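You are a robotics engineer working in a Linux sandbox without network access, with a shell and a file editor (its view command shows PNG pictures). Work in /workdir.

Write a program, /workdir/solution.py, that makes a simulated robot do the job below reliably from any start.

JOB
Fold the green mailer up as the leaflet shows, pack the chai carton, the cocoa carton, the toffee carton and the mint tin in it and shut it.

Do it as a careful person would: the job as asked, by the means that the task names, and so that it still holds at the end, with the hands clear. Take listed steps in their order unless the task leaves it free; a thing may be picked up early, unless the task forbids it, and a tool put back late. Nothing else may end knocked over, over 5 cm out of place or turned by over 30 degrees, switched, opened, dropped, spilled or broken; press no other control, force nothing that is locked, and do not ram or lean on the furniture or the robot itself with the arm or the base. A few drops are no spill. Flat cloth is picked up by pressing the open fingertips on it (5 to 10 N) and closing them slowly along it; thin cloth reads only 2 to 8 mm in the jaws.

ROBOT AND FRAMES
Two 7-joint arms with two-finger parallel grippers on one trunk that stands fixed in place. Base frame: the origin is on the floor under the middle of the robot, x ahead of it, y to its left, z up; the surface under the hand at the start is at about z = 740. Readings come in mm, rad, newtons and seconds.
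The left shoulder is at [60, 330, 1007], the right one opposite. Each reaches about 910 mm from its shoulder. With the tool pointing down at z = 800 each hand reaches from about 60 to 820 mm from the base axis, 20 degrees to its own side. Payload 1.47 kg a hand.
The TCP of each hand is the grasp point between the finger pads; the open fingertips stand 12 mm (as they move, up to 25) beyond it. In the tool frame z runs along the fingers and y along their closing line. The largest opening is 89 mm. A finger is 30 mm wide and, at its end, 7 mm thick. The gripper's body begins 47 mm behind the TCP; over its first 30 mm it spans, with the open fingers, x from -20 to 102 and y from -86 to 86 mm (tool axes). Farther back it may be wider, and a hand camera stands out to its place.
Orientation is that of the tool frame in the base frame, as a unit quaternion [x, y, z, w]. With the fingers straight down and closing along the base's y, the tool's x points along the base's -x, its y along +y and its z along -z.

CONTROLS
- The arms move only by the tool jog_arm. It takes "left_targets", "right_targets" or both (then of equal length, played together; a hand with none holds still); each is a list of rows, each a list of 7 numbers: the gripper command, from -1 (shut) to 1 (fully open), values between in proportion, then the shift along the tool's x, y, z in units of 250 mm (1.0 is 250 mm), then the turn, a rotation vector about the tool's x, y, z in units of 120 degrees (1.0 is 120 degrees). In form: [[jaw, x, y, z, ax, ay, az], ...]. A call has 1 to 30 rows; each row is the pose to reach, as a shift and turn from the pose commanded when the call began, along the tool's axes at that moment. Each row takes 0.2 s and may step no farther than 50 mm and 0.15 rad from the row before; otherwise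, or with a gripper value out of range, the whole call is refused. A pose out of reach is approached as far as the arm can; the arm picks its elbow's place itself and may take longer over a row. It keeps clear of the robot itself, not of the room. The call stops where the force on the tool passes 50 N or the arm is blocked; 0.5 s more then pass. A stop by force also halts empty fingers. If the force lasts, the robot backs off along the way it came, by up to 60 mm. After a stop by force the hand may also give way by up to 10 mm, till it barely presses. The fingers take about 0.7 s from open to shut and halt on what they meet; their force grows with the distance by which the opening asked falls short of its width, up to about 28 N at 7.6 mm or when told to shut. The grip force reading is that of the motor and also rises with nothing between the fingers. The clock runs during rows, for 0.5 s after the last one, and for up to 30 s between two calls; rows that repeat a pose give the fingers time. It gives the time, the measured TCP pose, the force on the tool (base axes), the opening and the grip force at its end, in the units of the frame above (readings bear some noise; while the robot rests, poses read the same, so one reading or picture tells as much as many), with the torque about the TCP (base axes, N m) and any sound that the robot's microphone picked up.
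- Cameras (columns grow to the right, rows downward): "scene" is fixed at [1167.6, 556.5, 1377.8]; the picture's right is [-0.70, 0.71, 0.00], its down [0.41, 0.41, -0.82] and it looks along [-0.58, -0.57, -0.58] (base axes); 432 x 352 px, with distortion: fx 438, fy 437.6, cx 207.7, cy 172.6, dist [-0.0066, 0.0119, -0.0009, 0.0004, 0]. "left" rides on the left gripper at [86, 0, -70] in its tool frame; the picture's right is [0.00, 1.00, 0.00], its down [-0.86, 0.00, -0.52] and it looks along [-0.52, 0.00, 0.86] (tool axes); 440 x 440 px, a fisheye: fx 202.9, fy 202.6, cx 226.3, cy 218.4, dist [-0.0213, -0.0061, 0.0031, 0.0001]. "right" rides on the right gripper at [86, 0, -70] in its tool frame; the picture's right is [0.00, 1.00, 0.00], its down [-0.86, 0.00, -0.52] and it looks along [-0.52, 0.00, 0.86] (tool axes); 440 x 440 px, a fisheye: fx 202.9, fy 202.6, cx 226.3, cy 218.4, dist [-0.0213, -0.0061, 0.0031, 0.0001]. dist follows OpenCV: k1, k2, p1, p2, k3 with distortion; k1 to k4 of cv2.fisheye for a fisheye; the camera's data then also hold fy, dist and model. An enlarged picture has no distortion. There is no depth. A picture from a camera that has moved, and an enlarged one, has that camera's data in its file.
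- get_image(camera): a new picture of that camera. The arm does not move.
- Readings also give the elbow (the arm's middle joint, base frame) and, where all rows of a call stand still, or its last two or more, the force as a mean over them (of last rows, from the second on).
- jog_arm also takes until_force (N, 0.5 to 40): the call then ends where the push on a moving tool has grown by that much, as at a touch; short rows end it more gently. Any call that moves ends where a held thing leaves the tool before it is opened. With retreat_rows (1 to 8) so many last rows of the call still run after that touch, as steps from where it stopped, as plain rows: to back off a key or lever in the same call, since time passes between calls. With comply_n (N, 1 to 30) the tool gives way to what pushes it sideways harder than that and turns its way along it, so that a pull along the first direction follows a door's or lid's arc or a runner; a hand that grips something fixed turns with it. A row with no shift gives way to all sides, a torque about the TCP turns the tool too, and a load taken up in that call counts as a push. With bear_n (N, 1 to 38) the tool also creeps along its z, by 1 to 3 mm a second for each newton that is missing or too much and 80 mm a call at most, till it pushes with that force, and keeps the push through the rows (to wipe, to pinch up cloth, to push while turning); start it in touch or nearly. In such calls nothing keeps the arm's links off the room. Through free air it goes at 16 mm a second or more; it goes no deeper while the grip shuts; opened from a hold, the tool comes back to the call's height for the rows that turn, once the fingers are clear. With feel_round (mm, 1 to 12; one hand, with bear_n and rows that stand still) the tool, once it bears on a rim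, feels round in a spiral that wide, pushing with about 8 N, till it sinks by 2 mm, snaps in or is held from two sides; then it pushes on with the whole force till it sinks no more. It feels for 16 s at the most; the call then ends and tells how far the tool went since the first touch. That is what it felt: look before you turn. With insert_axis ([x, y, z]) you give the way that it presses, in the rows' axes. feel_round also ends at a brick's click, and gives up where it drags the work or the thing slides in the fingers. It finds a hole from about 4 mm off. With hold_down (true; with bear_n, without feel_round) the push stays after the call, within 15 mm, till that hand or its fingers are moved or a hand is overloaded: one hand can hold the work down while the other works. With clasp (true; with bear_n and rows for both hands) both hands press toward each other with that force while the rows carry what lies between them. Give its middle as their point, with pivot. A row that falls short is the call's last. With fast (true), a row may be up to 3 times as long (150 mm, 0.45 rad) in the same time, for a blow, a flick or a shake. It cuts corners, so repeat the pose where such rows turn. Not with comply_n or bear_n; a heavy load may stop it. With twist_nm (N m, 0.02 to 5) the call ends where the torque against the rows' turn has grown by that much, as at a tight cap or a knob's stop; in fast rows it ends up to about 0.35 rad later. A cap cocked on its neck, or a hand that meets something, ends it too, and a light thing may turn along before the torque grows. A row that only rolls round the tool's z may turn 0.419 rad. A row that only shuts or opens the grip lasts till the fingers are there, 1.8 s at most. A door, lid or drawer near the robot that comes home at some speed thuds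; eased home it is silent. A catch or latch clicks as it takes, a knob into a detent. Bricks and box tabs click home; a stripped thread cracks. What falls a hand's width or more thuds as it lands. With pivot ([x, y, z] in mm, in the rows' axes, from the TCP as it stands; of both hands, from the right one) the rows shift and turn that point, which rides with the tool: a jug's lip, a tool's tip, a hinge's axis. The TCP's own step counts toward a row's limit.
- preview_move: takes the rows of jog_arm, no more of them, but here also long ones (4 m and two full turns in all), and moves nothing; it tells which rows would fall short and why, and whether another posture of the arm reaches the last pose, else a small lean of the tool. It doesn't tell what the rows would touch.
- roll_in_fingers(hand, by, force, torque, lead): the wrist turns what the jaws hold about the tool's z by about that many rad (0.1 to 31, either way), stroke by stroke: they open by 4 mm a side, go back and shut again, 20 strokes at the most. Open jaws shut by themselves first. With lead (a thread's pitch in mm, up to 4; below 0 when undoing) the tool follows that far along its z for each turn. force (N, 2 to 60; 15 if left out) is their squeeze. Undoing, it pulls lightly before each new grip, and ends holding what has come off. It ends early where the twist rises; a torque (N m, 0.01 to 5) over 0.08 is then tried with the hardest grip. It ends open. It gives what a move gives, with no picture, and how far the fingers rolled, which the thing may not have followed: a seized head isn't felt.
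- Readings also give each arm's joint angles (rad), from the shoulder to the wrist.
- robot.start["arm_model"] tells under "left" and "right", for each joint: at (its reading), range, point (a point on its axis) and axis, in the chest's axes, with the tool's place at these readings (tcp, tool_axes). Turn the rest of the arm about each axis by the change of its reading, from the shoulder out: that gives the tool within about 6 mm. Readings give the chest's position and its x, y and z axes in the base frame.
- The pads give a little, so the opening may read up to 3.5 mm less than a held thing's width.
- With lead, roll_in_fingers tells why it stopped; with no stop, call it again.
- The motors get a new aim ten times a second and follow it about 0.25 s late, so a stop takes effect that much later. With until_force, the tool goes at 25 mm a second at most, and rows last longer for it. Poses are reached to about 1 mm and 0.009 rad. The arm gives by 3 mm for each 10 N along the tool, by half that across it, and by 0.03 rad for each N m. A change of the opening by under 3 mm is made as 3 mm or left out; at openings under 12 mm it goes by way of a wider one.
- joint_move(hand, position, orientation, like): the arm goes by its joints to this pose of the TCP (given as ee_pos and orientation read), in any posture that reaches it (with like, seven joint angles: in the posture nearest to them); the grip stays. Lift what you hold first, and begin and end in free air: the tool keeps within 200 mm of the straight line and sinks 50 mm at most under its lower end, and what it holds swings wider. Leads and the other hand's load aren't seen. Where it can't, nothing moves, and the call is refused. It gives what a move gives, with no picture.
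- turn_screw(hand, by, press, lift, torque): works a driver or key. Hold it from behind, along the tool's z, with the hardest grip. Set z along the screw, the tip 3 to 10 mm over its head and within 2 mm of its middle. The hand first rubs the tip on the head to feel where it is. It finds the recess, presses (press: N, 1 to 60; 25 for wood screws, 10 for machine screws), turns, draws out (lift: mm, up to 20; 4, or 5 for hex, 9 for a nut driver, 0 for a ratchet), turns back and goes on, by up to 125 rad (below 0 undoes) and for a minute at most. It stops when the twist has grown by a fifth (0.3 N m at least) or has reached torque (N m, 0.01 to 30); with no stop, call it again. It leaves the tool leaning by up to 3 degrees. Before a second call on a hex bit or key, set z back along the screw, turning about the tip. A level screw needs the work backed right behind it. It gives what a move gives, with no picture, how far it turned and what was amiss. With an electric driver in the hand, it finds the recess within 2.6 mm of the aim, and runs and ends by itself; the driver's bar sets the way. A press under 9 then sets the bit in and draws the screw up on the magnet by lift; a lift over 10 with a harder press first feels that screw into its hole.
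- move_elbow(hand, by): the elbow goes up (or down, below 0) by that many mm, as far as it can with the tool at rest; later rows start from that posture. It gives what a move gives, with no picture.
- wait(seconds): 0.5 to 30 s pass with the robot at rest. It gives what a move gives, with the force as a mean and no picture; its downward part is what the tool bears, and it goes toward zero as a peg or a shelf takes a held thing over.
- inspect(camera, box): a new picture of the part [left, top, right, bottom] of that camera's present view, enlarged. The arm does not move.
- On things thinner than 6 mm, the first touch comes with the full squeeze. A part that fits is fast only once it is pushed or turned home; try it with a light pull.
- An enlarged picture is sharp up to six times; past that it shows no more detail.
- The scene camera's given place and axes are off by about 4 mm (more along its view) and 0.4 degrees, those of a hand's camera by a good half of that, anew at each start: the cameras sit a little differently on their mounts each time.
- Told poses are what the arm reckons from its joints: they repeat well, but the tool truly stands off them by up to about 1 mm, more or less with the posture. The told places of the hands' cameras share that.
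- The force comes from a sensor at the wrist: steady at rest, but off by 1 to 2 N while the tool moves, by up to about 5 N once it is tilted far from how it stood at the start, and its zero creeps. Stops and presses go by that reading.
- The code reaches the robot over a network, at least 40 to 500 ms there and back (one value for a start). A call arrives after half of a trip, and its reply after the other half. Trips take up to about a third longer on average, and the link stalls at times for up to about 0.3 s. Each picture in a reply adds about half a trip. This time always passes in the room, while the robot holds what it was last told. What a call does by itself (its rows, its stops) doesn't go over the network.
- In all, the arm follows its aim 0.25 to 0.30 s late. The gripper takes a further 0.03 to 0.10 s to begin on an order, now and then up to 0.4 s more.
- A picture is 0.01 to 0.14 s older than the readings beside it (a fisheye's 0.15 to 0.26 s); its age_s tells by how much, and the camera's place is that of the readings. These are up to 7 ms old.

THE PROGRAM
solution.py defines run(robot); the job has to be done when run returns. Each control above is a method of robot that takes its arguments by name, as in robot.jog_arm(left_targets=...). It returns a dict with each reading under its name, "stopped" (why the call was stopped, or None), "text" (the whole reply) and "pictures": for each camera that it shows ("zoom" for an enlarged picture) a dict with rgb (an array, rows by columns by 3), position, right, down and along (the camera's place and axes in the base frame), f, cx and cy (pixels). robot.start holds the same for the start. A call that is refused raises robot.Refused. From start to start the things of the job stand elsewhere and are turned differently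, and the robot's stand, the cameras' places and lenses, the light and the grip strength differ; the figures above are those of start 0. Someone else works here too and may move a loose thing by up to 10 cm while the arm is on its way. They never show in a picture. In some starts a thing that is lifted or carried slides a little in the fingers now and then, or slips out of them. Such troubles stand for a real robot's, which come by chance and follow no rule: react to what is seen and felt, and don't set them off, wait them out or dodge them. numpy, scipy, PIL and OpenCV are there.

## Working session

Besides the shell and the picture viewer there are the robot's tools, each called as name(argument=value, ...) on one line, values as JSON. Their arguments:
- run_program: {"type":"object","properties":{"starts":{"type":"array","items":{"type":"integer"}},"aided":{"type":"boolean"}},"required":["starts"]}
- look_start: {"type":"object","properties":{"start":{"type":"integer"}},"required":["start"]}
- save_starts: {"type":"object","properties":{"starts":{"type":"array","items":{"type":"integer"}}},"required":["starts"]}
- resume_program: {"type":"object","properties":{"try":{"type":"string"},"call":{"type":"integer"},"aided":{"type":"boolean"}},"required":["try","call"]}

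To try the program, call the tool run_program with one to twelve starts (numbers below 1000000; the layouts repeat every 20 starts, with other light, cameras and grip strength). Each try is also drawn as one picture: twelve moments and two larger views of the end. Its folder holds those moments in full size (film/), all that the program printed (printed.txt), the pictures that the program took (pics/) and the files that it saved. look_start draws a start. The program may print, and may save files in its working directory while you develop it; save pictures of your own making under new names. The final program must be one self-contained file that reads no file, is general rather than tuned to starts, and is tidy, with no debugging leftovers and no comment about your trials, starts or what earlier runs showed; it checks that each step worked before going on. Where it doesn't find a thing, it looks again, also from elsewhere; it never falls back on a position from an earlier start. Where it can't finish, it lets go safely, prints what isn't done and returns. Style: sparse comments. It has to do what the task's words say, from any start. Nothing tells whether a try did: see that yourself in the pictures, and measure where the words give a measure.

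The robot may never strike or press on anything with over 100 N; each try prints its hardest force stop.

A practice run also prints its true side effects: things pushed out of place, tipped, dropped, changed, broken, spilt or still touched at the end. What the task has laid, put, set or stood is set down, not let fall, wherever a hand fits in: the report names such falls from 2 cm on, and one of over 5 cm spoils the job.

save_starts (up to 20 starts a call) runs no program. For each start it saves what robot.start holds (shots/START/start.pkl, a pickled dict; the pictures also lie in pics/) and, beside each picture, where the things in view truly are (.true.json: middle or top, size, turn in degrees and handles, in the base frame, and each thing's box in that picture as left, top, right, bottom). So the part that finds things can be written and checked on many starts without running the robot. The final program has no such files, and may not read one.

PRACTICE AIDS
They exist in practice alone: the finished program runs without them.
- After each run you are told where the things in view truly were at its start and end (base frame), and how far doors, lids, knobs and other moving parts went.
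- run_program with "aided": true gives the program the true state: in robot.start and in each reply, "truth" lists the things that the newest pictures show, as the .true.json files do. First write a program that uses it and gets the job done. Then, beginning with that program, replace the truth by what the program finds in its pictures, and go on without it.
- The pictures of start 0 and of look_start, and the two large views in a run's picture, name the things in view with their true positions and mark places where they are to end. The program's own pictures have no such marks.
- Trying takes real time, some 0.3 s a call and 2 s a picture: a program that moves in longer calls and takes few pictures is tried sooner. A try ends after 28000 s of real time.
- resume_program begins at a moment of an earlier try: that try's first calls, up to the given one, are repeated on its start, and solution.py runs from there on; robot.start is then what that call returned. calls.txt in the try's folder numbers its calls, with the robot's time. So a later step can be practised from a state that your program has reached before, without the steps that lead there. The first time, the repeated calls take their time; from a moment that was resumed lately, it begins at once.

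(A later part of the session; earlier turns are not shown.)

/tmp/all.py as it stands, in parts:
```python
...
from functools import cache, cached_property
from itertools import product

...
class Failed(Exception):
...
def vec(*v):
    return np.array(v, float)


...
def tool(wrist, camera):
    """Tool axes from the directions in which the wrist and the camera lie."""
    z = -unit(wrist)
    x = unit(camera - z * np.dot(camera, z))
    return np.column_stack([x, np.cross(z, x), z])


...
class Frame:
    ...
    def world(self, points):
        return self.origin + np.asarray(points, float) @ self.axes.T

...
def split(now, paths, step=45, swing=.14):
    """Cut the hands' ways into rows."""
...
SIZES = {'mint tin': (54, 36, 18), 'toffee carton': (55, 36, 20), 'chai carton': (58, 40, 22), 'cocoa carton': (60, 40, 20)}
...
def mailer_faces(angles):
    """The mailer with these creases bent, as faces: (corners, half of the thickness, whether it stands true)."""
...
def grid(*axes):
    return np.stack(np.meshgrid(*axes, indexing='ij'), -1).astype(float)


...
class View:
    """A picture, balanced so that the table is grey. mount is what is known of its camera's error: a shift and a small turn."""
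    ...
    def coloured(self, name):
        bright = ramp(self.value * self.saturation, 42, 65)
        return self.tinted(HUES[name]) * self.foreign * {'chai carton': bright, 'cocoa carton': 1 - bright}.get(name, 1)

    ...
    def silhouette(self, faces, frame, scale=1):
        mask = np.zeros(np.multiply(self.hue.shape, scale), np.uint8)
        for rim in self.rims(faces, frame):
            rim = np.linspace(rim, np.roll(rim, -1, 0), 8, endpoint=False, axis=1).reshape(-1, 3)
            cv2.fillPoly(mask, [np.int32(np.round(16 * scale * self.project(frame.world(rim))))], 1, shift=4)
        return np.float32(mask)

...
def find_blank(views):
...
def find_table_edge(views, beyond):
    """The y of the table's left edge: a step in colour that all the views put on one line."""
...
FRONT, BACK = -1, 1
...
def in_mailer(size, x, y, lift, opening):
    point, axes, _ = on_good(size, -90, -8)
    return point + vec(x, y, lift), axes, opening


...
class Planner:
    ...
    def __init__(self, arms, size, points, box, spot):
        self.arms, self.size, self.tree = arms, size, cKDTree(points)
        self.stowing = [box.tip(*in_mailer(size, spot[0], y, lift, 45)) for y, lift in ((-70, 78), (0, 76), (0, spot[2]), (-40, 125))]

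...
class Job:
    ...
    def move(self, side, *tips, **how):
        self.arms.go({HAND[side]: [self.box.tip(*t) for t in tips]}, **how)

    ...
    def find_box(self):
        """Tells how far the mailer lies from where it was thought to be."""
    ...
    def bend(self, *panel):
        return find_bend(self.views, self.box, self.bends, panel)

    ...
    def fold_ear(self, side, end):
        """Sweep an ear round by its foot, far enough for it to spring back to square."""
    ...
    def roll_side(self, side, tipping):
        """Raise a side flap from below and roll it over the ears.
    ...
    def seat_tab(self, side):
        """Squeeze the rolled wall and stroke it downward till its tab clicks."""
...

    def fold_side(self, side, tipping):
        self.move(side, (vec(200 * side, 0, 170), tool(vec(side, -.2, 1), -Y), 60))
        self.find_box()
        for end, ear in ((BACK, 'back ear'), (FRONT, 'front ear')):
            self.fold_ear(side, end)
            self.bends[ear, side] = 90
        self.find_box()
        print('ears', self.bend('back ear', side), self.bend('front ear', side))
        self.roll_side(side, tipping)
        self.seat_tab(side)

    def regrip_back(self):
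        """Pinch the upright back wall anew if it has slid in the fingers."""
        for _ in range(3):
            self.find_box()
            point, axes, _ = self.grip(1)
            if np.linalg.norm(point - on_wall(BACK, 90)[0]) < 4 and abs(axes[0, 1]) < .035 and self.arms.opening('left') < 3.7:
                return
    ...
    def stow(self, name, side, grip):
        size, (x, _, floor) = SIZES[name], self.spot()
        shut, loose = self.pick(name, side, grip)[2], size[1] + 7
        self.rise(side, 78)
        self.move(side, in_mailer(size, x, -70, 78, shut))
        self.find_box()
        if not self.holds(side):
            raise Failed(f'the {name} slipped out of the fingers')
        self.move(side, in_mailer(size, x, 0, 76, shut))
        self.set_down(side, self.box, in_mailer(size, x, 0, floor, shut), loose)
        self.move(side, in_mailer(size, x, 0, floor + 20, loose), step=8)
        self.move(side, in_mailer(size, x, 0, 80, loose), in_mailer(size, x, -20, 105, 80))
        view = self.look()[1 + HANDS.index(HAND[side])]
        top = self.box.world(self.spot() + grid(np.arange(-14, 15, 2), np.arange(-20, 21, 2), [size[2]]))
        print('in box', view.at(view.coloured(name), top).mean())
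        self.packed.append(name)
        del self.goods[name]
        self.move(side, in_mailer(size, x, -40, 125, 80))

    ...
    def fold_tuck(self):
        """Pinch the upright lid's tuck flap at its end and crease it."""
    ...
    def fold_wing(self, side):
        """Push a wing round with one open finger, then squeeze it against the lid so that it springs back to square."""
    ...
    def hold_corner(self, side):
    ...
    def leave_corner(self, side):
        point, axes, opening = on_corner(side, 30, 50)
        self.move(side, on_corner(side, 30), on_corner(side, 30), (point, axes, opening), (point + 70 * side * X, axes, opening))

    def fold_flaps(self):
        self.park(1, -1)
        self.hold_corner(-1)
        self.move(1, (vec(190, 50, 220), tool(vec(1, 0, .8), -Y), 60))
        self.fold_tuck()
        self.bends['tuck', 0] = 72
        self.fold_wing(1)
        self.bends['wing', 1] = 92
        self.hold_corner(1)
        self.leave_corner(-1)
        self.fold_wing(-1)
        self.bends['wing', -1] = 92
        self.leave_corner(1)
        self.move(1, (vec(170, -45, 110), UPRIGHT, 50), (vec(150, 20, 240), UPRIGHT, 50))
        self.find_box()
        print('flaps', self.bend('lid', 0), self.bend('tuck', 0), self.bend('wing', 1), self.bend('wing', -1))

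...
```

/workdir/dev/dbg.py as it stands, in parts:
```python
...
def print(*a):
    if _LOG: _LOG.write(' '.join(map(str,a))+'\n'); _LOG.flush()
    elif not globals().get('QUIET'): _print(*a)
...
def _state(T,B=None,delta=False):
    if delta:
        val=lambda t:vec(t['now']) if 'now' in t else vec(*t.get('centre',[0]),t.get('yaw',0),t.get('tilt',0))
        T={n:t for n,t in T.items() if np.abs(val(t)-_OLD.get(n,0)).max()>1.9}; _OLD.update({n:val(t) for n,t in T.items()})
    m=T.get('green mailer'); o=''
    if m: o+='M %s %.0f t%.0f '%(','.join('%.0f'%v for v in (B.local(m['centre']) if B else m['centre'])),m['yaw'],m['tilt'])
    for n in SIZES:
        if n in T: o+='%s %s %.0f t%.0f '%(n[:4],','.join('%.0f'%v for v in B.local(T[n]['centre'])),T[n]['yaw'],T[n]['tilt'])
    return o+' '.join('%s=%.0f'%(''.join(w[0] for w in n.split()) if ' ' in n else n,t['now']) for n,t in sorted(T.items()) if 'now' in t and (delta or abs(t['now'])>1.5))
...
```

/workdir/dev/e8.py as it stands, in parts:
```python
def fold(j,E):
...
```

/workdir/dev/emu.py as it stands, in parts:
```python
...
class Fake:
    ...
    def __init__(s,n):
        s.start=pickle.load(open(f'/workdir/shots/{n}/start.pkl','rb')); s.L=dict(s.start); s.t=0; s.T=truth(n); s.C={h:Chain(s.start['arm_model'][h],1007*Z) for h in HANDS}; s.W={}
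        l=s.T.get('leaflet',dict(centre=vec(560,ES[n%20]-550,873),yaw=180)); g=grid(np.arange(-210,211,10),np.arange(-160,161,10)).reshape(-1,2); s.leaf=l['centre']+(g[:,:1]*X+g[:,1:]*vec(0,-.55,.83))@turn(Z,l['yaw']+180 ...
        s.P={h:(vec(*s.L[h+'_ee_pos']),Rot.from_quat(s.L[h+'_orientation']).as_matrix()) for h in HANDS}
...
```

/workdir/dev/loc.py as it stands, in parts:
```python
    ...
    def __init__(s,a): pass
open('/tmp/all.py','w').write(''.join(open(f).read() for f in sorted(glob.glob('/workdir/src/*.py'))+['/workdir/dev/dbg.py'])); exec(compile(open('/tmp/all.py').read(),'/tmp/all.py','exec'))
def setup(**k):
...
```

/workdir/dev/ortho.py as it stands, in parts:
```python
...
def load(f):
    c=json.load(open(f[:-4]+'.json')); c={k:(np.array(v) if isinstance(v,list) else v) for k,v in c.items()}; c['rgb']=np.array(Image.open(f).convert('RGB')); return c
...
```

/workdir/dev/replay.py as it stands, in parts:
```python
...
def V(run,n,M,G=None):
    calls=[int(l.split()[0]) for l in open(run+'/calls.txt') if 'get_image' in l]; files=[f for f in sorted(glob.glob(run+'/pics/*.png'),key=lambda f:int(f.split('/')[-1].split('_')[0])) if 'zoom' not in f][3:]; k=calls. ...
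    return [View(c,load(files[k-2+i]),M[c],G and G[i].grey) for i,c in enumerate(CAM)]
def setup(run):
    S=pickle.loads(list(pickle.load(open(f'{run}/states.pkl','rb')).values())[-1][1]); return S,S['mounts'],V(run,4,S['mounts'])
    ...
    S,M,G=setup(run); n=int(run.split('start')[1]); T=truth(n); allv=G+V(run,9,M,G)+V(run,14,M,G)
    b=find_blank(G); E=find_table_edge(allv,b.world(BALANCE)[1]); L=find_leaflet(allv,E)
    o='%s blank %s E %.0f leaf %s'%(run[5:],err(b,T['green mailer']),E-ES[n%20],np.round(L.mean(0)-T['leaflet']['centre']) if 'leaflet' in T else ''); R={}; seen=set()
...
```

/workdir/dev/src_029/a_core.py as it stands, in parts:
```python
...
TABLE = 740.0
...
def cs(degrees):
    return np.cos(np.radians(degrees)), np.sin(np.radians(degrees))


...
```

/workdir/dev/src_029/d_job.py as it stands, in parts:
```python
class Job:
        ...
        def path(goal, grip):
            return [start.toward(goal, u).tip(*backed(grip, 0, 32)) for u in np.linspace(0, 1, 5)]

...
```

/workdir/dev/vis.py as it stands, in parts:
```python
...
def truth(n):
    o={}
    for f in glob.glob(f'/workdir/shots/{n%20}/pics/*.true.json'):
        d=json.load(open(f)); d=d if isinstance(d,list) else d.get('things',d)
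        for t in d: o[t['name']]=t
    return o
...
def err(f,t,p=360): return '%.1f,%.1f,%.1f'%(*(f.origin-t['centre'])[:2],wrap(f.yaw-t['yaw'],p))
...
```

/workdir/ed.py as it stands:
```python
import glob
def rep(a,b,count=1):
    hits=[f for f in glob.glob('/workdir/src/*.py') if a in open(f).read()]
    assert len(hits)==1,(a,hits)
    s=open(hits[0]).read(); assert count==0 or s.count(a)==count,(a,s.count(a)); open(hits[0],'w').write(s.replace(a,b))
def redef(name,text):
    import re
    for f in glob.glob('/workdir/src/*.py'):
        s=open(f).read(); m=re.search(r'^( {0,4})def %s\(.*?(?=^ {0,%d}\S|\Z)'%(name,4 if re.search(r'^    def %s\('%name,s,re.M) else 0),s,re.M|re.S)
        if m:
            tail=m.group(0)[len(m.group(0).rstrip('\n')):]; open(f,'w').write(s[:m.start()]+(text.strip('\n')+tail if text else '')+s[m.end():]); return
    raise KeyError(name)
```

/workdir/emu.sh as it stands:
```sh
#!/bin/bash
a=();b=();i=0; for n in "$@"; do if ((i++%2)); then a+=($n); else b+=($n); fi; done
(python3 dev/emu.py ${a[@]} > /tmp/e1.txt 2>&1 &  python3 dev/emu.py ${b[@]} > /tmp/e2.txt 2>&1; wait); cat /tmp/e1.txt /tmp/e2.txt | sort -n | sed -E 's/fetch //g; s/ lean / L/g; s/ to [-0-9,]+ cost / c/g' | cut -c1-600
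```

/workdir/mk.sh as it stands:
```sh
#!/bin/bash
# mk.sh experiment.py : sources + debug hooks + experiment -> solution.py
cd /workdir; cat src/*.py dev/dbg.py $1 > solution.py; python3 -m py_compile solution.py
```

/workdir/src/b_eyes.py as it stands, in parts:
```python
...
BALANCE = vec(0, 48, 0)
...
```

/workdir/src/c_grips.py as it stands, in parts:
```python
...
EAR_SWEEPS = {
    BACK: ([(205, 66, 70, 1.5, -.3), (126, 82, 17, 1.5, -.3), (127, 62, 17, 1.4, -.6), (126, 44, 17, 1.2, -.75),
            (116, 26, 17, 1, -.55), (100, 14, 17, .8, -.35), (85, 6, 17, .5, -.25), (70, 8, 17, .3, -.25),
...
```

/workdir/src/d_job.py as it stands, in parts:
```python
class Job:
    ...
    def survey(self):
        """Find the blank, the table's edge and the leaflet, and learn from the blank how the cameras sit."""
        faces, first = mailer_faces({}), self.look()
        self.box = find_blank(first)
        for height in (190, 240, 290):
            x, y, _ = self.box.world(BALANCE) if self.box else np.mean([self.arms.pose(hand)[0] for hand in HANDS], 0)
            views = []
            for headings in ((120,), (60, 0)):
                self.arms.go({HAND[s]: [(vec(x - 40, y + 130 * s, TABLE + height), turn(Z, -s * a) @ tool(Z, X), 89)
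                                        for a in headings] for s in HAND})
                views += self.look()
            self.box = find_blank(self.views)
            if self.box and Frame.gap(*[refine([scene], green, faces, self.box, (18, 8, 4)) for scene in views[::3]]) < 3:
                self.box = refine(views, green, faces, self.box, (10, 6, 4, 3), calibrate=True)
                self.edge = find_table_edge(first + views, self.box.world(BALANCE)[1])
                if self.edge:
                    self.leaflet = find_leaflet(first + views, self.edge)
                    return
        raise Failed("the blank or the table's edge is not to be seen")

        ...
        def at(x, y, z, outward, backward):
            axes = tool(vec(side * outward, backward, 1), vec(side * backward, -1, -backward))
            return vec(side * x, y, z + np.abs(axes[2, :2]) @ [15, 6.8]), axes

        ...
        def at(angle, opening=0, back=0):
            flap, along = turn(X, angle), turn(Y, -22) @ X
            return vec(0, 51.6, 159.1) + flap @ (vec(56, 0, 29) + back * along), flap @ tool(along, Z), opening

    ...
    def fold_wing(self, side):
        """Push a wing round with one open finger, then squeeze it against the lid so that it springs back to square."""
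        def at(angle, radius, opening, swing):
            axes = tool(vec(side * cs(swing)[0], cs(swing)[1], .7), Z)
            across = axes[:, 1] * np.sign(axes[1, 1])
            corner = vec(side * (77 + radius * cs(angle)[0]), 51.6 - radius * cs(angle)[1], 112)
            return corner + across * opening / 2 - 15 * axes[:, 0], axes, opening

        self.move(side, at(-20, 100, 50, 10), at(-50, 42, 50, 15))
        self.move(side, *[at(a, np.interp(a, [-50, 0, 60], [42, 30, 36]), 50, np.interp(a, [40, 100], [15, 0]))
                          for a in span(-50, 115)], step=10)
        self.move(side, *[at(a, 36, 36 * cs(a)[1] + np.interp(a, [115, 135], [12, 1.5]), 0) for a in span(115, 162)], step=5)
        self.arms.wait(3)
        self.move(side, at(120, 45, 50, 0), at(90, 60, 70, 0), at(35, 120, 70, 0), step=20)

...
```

View /workdir/pics/m.png

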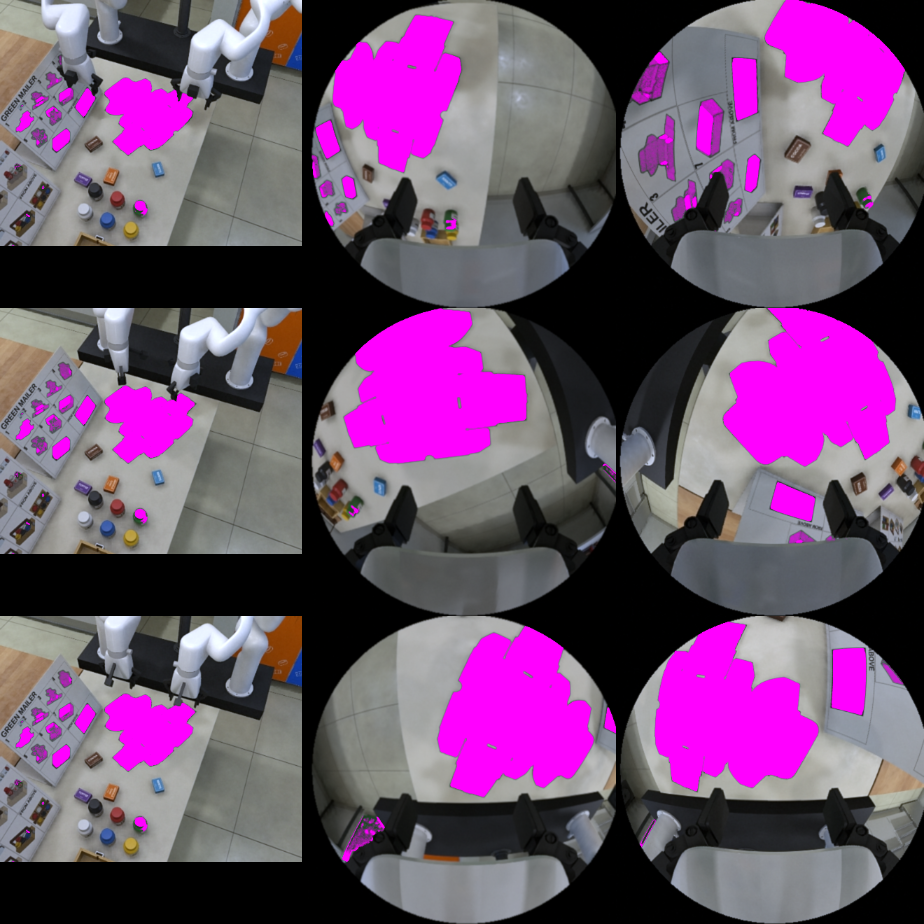

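```bash
cd /workdir && python3 - <<'E'
from ed import *
redef('find_leaflet','''
def find_leaflet(views, edge, blank):
    """Points on the leaflet, which leans at the right: the plane on which the views agree about its green drawings."""
    def sheet(foot, lean):
        x, up = np.moveaxis(grid(np.arange(200, 950, 8), np.arange(0, 330, 8)), -1, 0)
        return np.stack([x, foot - up * cs(lean)[1], TABLE + up * cs(lean)[0]], -1)

    def agreement(points):
        seen = np.nan_to_num([view.at(drawings[view], points[:, 3:]) for view in views])
        return seen.sum(0) ** 2 - (seen ** 2).sum(0)

    drawings = {view: view.green * (1 - cv2.dilate(view.silhouette(mailer_faces({}), blank), np.ones((15, 15)))) for view in views}
    points = max((sheet(foot, lean) for foot in np.arange(edge - 620, edge - 380, 6) for lean in range(20, 45, 5)),
                 key=lambda p: agreement(p).sum())
    drawn = np.sqrt(np.sum(agreement(points) > 3, 1))
    middle = np.convolve(drawn, np.hanning(60) ** .2, 'same').argmax()
    return points[max(0, middle - 28):middle + 29:2, ::2].reshape(-1, 3)
''')
rep("find_leaflet(first + views, self.edge)","find_leaflet(first + views, self.edge, self.box)")
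E
sed -i 's/find_leaflet(allv,E)/find_leaflet(allv,E,b)/' dev/replay.py
cat > /tmp/l.py <<'E'
import sys; sys.path.insert(0,'/workdir/dev')
from replay import *
LF={2:(565,-434),3:(501,-344),8:(573,-447)}
for run in sorted(glob.glob('/workdir/runs/02[5-9]*')):
    try: S,M,G=setup(run); allv=G+V(run,9,M,G)+V(run,14,M,G)
    except Exception as e: continue
    n=int(run.split('start')[1])%20; T=truth(n); b=find_blank(G); E=find_table_edge(allv,b.world(BALANCE)[1]); L=find_leaflet(allv,E,b); c=LF.get(n) or T['leaflet']['centre'][:2]
    print(run[-11:],'E',round(E-S['edge']),np.round(L.mean(0)[:2]-c),np.round(L.mean(0)[2]))
E
python3 /tmp/l.py
```

```text
025_start40 E 1 [ 5. 20.] 879.0
025_start46 E -1 [-2. 21.] 885.0
025_start47 E -1 [13. 23.] 879.0
025_start53 E 0 [ 3. 21.] 879.0
026_start46 E 0 [-2. 21.] 885.0
026_start51 E 0 [ 2. 18.] 879.0
026_start53 E 0 [ 3. 21.] 879.0
026_start56 E 0 [12. 25.] 879.0
029_start60 E 0 [ 5. 20.] 879.0
029_start61 E 0 [-10.  20.] 885.0
029_start62 E 1 [ 3. 22.] 879.0
029_start64 E 1 [-5. 14.] 879.0
029_start67 E 1 [ 5. 21.] 879.0
029_start71 E 0 [-6. 17.] 879.0
029_start76 E 0 [ 4. 18.] 879.0
029_start77 E 0 [11. 20.] 879.0
```

```bash
cd /workdir && grep -A28 'STEP shut' runs/029_start64/log.txt | cut -c1-170; grep -h -A4 "'lid', 0) 0" runs/029*/log.txt | grep -v '^--' | sed -E 's/.*coco [^ ]+ [^ ]+ t[0-9]+//' | tr '\n' ' ' | sed 's/BEND//g; s/  */ /g'
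```

```text
STEP shut #406 t733
#407 t741 |R -27,83,42 o0 F-0,-0,1 q2.4,-1.7,-1.8,2.7,0.5,-0.9,-0.7 | mint 30,-3,12 -1 t0   
#408 t743 |R -7,67,43 o0 F-0,0,1 q2.4,-1.7,-1.7,2.6,0.5,-0.9,-0.7 |   
#409 t746 |L 1,64,208 o50 F-1,-0,0 q0.7,-0.3,0.1,2.5,-0.5,0.7,-0.4 |   
#410 t749 |L 1,37,150 o54 F-0,-0,2 q0.7,-0.1,0.0,2.4,-0.4,0.6,-0.5 | tf=89  
#411 t750 |L 1,12,133 o48 F0,0,2 q0.7,0.1,-0.0,2.1,-0.0,0.9,-0.9 | lid=12 tf=106  
#412 t752 |L 1,-5,117 o44 F-0,1,4 q0.6,0.3,-0.0,1.9,0.1,1.0,-1.1 | lid=28 tf=110  
#413 t754 |L 1,-14,101 o38 F-1,-0,4 q0.5,0.5,-0.0,1.7,0.2,1.3,-1.1 | lid=44 tf=116  
#414 t755 |L 1,-20,89 o38 F-0,0,3 q | lid=54  
#415 t756 |L 2,-25,78 o39 F-0,-0,3 q | lid=63 tf=113  
#416 t757 |L 1,-26,74 o38 F-0,0,3 T-17,-4,-6 q | lid=67  
#417 t759 |L 0,-38,70 o63 F-1,2,3 q | toff -26,-2,13 0 t0 tf=104  
#418 t760 |L 1,-41,69 o62 F-0,1,1 q | coco -30,-3,33 0 t0 lid=75 tf=101  
#419 t761 |L 1,-44,64 o62 F-0,0,2 q | M 1,-2,1 90 t0 mint 30,-5,12 -1 t0 chai 30,-3,32 1 t0 lid=83 tf=96  
#420 t762 |L 1,-44,62 o62 F-0,-1,2 q | lid=87 tf=93  
#421 t763 |L 1,-44,60 o62 F0,-0,3 q | lid=89 tf=91  
#422 t765 |L 2,-44,148 o62 q0.6,0.3,-0.1,1.8,0.1,1.1,-1.1 |   
#423 t766 |L 1,-44,149 o62 F-0,1,0 |R -118,88,133 o0 q1.9,-1.4,-1.4,2.9,1.0,-0.6,-0.8 |   
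#424 t769 |R -137,92,206 o0 F-0,-1,1 q0.5,-0.3,0.2,2.4,-0.1,0.9,0.7 |   
#425 t773 |L 304,-107,268 o87 |R -376,-142,359 o89 F0,-1,0 q0.2,0.1,-0.4,1.8,0.5,1.2,-0.4 0.2,0.2,-0.4,1.4,0.5,1.5,-0.3 |   
#426 t774 |L 303,-107,268 o87 F-1,0,-0 q |   
#427 t780 q |   
#428 t782 q |   
  SEE #431 box 480,50,90 s0.46 err 0.6,-0.7,0.3 gap 2.6 1.3s
  BEND ('lid', 0) 95
END 480,50,90 s0.46 err 0.6,-0.7,0.3 E229 M 1,1,1 90 t0 mint 30,-3,12 -1 t0 toff -26,-0,13 0 t0 chai 30,-1,32 1 t0 coco -30,-0,33 0 t0 bw=91 fw=89 lbe=90 lfe=89 liw=99 ll
The mailer is folded, packed and shut.
 ('lid', 0) 0 ('tuck', 0) 70 ('wing', 1) 115 ('wing', -1) 100 flaps 0 70 115 100 ('lid', 0) 0 ('tuck', 0) 70 ('wing', 1) 100 ('wing', -1) 100 flaps 0 70 100 100 ('lid', 0) 0 ('tuck', 0) 70 ('wing', 1) 115 ('wing', -1) 100 flaps 0 70 115 100 ('lid', 0) 0 ('tuck', 0) 65 ('wing', 1) 80 ('wing', -1) 100 flaps 0 65 80 100 
```

```bash
cd /workdir && python3 - <<'E'
from ed import *
redef('fold_side','''
    def fold_side(self, side, tipping):
        self.move(side, (vec(200 * side, 0, 170), tool(vec(side, -.2, 1), -Y), 60))
        self.find_box()
        ears = [(BACK, 'back ear'), (FRONT, 'front ear')]
        for _ in range(3):
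            for end, ear in ears:
                self.fold_ear(side, end)
                self.bends[ear, side] = 90
            self.find_box()
            ears = list(dropwhile(lambda ear: self.bend(ear[1], side) > 55, ears))
            if not ears:
                self.roll_side(side, tipping)
                self.seat_tab(side)
                return
        raise Failed('the ears do not stay in')
''')
rep("from itertools import product","from itertools import dropwhile, product")
rep("((-70, 78), (0, 76)","((-90, 78), (0, 76)")
rep("in_mailer(size, x, -70, 78, shut)","in_mailer(size, x, -90, 78, shut)")
rep("""        print('in box', view.at(view.coloured(name), top).mean())
""","""        print('in box', view.at(view.coloured(name), top).mean())
        if view.at(view.coloured(name), top).mean() < .25:
            raise Failed(f'the {name} is not to be seen in its place')
""")
rep("""        self.fold_tuck()
        self.bends['tuck', 0] = 72
        self.fold_wing(1)
        self.bends['wing', 1] = 92
        self.hold_corner(1)
        self.leave_corner(-1)
        self.fold_wing(-1)
        self.bends['wing', -1] = 92
""","""        self.crease(('tuck', 0), 72, self.fold_tuck)
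        self.crease(('wing', 1), 92, self.fold_wing)
        self.hold_corner(1)
        self.leave_corner(-1)
        self.crease(('wing', -1), 92, self.fold_wing)
""")
rep("    def fold_flaps(self):","""    def crease(self, panel, angle, fold):
        self.bends[panel] = angle
        for _ in range(3):
            fold(*filter(None, panel[1:]))
            self.find_box()
            if self.bend(*panel) > angle / 2:
                return
        raise Failed(f"the lid's {panel[0]} does not stay folded")

    def fold_flaps(self):""")
s=open('dev/emu.py').read()
s=s.replace("np.arange(-160,161,10)).reshape(-1,2); s.leaf=l['centre']+(g[:,:1]*X+g[:,1:]*vec(0,-.55,.83))","np.arange(-155,156,10)).reshape(-1,2); s.leaf=l['centre']+20*Y+(g[:,:1]*X+g[:,1:]*vec(0,-.5,.866))")
open('dev/emu.py','w').write(s)
s=open('dev/dbg.py').read()
s=s.replace("    for n in SIZES:\n        if n in T: o+=","    if 'leaflet' in T: o+='leaf %.0f,%.0f '%tuple(T['leaflet']['centre'][:2])\n    for n in SIZES:\n        if n in T: o+=")
open('dev/dbg.py','w').write(s)
s=open('dev/vis.py').read()
s=s.replace("glob.glob(f'/workdir/shots/{n%20}/pics/*.true.json')","glob.glob(f'/workdir/shots/{n%20+100}/pics/*.true.json')+glob.glob(f'/workdir/shots/{n%20}/pics/*.true.json')")
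open('dev/vis.py','w').write(s)
E
./emu.sh 4 16 17 9 12 7
```

```text
4 [fold_right: rleaf 16@fold_ear]; mint 1 L25 c22; toffee -1 L25 c9; chai 1 L35 c12; cocoa -1 L15 c6; [fold_flaps: rleaf 16@fold_wing] 5s
7 [fold_right: rleaf 15@fold_ear]; mint -1 L0 c-2; toffee -1 L35 c25; chai -1 L45 c42; cocoa -1 L35 c16; [fold_flaps: rleaf 15@fold_wing] 23s
9 [fold_right: rleaf 9@fold_ear]; mint -1 L15 c3; toffee -1 L25 c10; chai 1 L45 c19; cocoa -1 L25 c20; [fold_flaps: rleaf 10@fold_wing] 6s
12 mint -1 L15 c6; toffee -1 L25 c11; chai 1 L25 c9; cocoa 1 L35 c14 6s
16 mint -1 L45 c70; toffee 1 L55 c84; chai 1 L55 c16; cocoa -1 L35 c14; [pack: rleaf 12@pick]; [fold_flaps: rleaf -4@fold_wing]; [shut: rleaf 8@shut_lid] 27s
17 toffee -1 L35 c23; chai 1 L25 c12 7s
```

```bash
cd /workdir && python3 - <<'E'
from ed import *
rep("""        def at(angle, radius, opening, swing):
            axes = tool(vec(side * cs(swing)[0], cs(swing)[1], .7), Z)""","""        def at(angle, radius, opening, swing, slope=.7):
            axes = tool(vec(side * cs(swing)[0], cs(swing)[1], slope), Z)""")
rep("at(-20, 100, 50, 10)","at(-20, 100, 50, 10, 1.1)")
rep("at(35, 120, 70, 0)","at(35, 120, 70, 0, 1.1)")
rep("(205, 66, 70, 1.5, -.3)","(205, 66, 70, 1.2, -.3)")
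E
./emu.sh 16 9; ./mk.sh /tmp/none.py; cat /tmp/none.py; cat dev/smoke.py | head -30; cat lg.sh summ.py | head -30
```

```text
9 mint -1 L15 c3; toffee -1 L25 c10; chai 1 L45 c19; cocoa -1 L25 c20 10s
16 mint -1 L45 c70; toffee 1 L55 c84; chai 1 L55 c16; cocoa -1 L35 c14; [pack: rleaf 12@pick] 31s
JOINTS=1
import sys,pickle; sys.path.insert(0,'/workdir/dev')
from vis import *
import vis
P='/workdir/runs/024_start20/pics/'
class Fake:
    class Refused(Exception): pass
    def __init__(s):
        s.start=pickle.load(open('/workdir/shots/0/start.pkl','rb')); s.L=dict(s.start); s.n=0; s.t=0; s.pics=0
        s.q={'scene':['000_scene','001_scene','001_scene','012_scene'],'left':['000_left','003_left','007_left','010_left'],'right':['000_right','004_right','008_right','011_right']}
    def joint_move(s,hand,position,orientation,like): s.L[hand+"_ee_pos"]=np.array(position); s.L[hand+"_orientation"]=orientation; return dict(s.L)
    def wait(s,seconds): s.t+=seconds; s.n+=1; return dict(s.L)
    def get_image(s,camera):
        s.pics+=1; q=s.q[camera]; return {'pictures':{camera:load(P+(q.pop(0) if len(q)>1 else q[0])+'.png')}}
    def jog_arm(s,**k):
        s.n+=1; s.t+=.8+.2*max(len(v) for v in k.values() if isinstance(v,list))
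        for h in HANDS:
            if h+'_targets' in k:
                R=np.array(k[h+'_targets']); D=np.diff(np.vstack([np.zeros(7),R]),axis=0); assert np.linalg.norm(D[:,1:4],axis=1).max()<.2 and len(R)<=30
                r=Rot.from_quat(s.L[h+'_orientation']); p=s.L[h+'_ee_pos']=s.L[h+'_ee_pos']+r.apply(R[-1,1:4]*250); s.L[h+'_orientation']=(r*Rot.from_rotvec(R[-1,4:]*np.radians(120))).as_quat()
                o=(R[-1,0]+1)*44.5; s.L[h+'_opening']=o+(4 if round(o+5.5,3) in(36,40,54,55,58,60) else 8 if o<1 else 0); s.L[h+'_ft_force']=[0,0,max(0,743+finger_length(o)-p[2])*3.3]
        s.L.update(stopped=None,text='heard: click',time=s.t); return dict(s.L)
fm=vis.find_mailer; c=[0]
def f(v,faces,e):
    c[0]+=1
    if c[0]==1: t=time.time(); print(fm(v,faces,e).gap(e),find_bend0(v,e,{},('front',0)),time.time()-t)
    return e
vis.find_mailer=f; find_bend0=vis.find_bend; vis.find_bend=lambda v,f,b,p:b.get(p,0)
sl=Job.slide
def slide(j,shift): sl(j,shift); j.box=Frame(*(j.box.origin+shift)[:2],j.box.yaw)
Job.slide=slide; fg=vis.find_good; vis.find_good=lambda v,n,s,near=None,**k:(fg(v,n,s,near,**k),near)[near is not None]
#!/bin/bash
# last run: log + montage of its zooms
cd /workdir; d=$(ls -d runs/* | tail -1); echo $d; cat $d/log.txt; python3 mont.py pics/m.png ${1:-4} ${2:-1} $d/pics/*zoom.png
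import json,pickle,numpy as np
for s in range(20):
    T={}
    for c in ['scene','left','right']:
        for t in json.load(open(f'shots/{s}/pics/000_{c}.true.json'))['things']: T[t['name']]=t
    d=pickle.load(open(f'shots/{s}/start.pkl','rb'))
    print(s,'L',d['left_ee_pos'],'R',d['right_ee_pos'],d['pictures']['scene']['position'], d['chest position'])
    for n,t in T.items():
        if 'size' in t: print('    ',n,t.get('centre',t.get('top')),t['size'],t['yaw'],t.get('foot_top_z'))
    print('    ',[n[13:] for n,t in T.items() if 'size' not in t])
```

```bash
cd /workdir && python3 - <<'E'
import sys,pickle; sys.path.insert(0,'/workdir/dev')
from vis import *
for n in (3,105,108,119):
    s=pickle.load(open(f'shots/{n}/start.pkl','rb')); vs=[View(c,s['pictures'][c],np.zeros(6)) for c in ('scene','left','right')]
    print(n,err(find_blank(vs),truth(n)['green mailer']),end=' | ')
E
```

```text
3 5.2,-2.6,-0.1 | 105 -3.5,-2.2,-0.4 | 108 1.8,-4.0,0.0 | 119 -0.8,-3.9,0.4 | 
```

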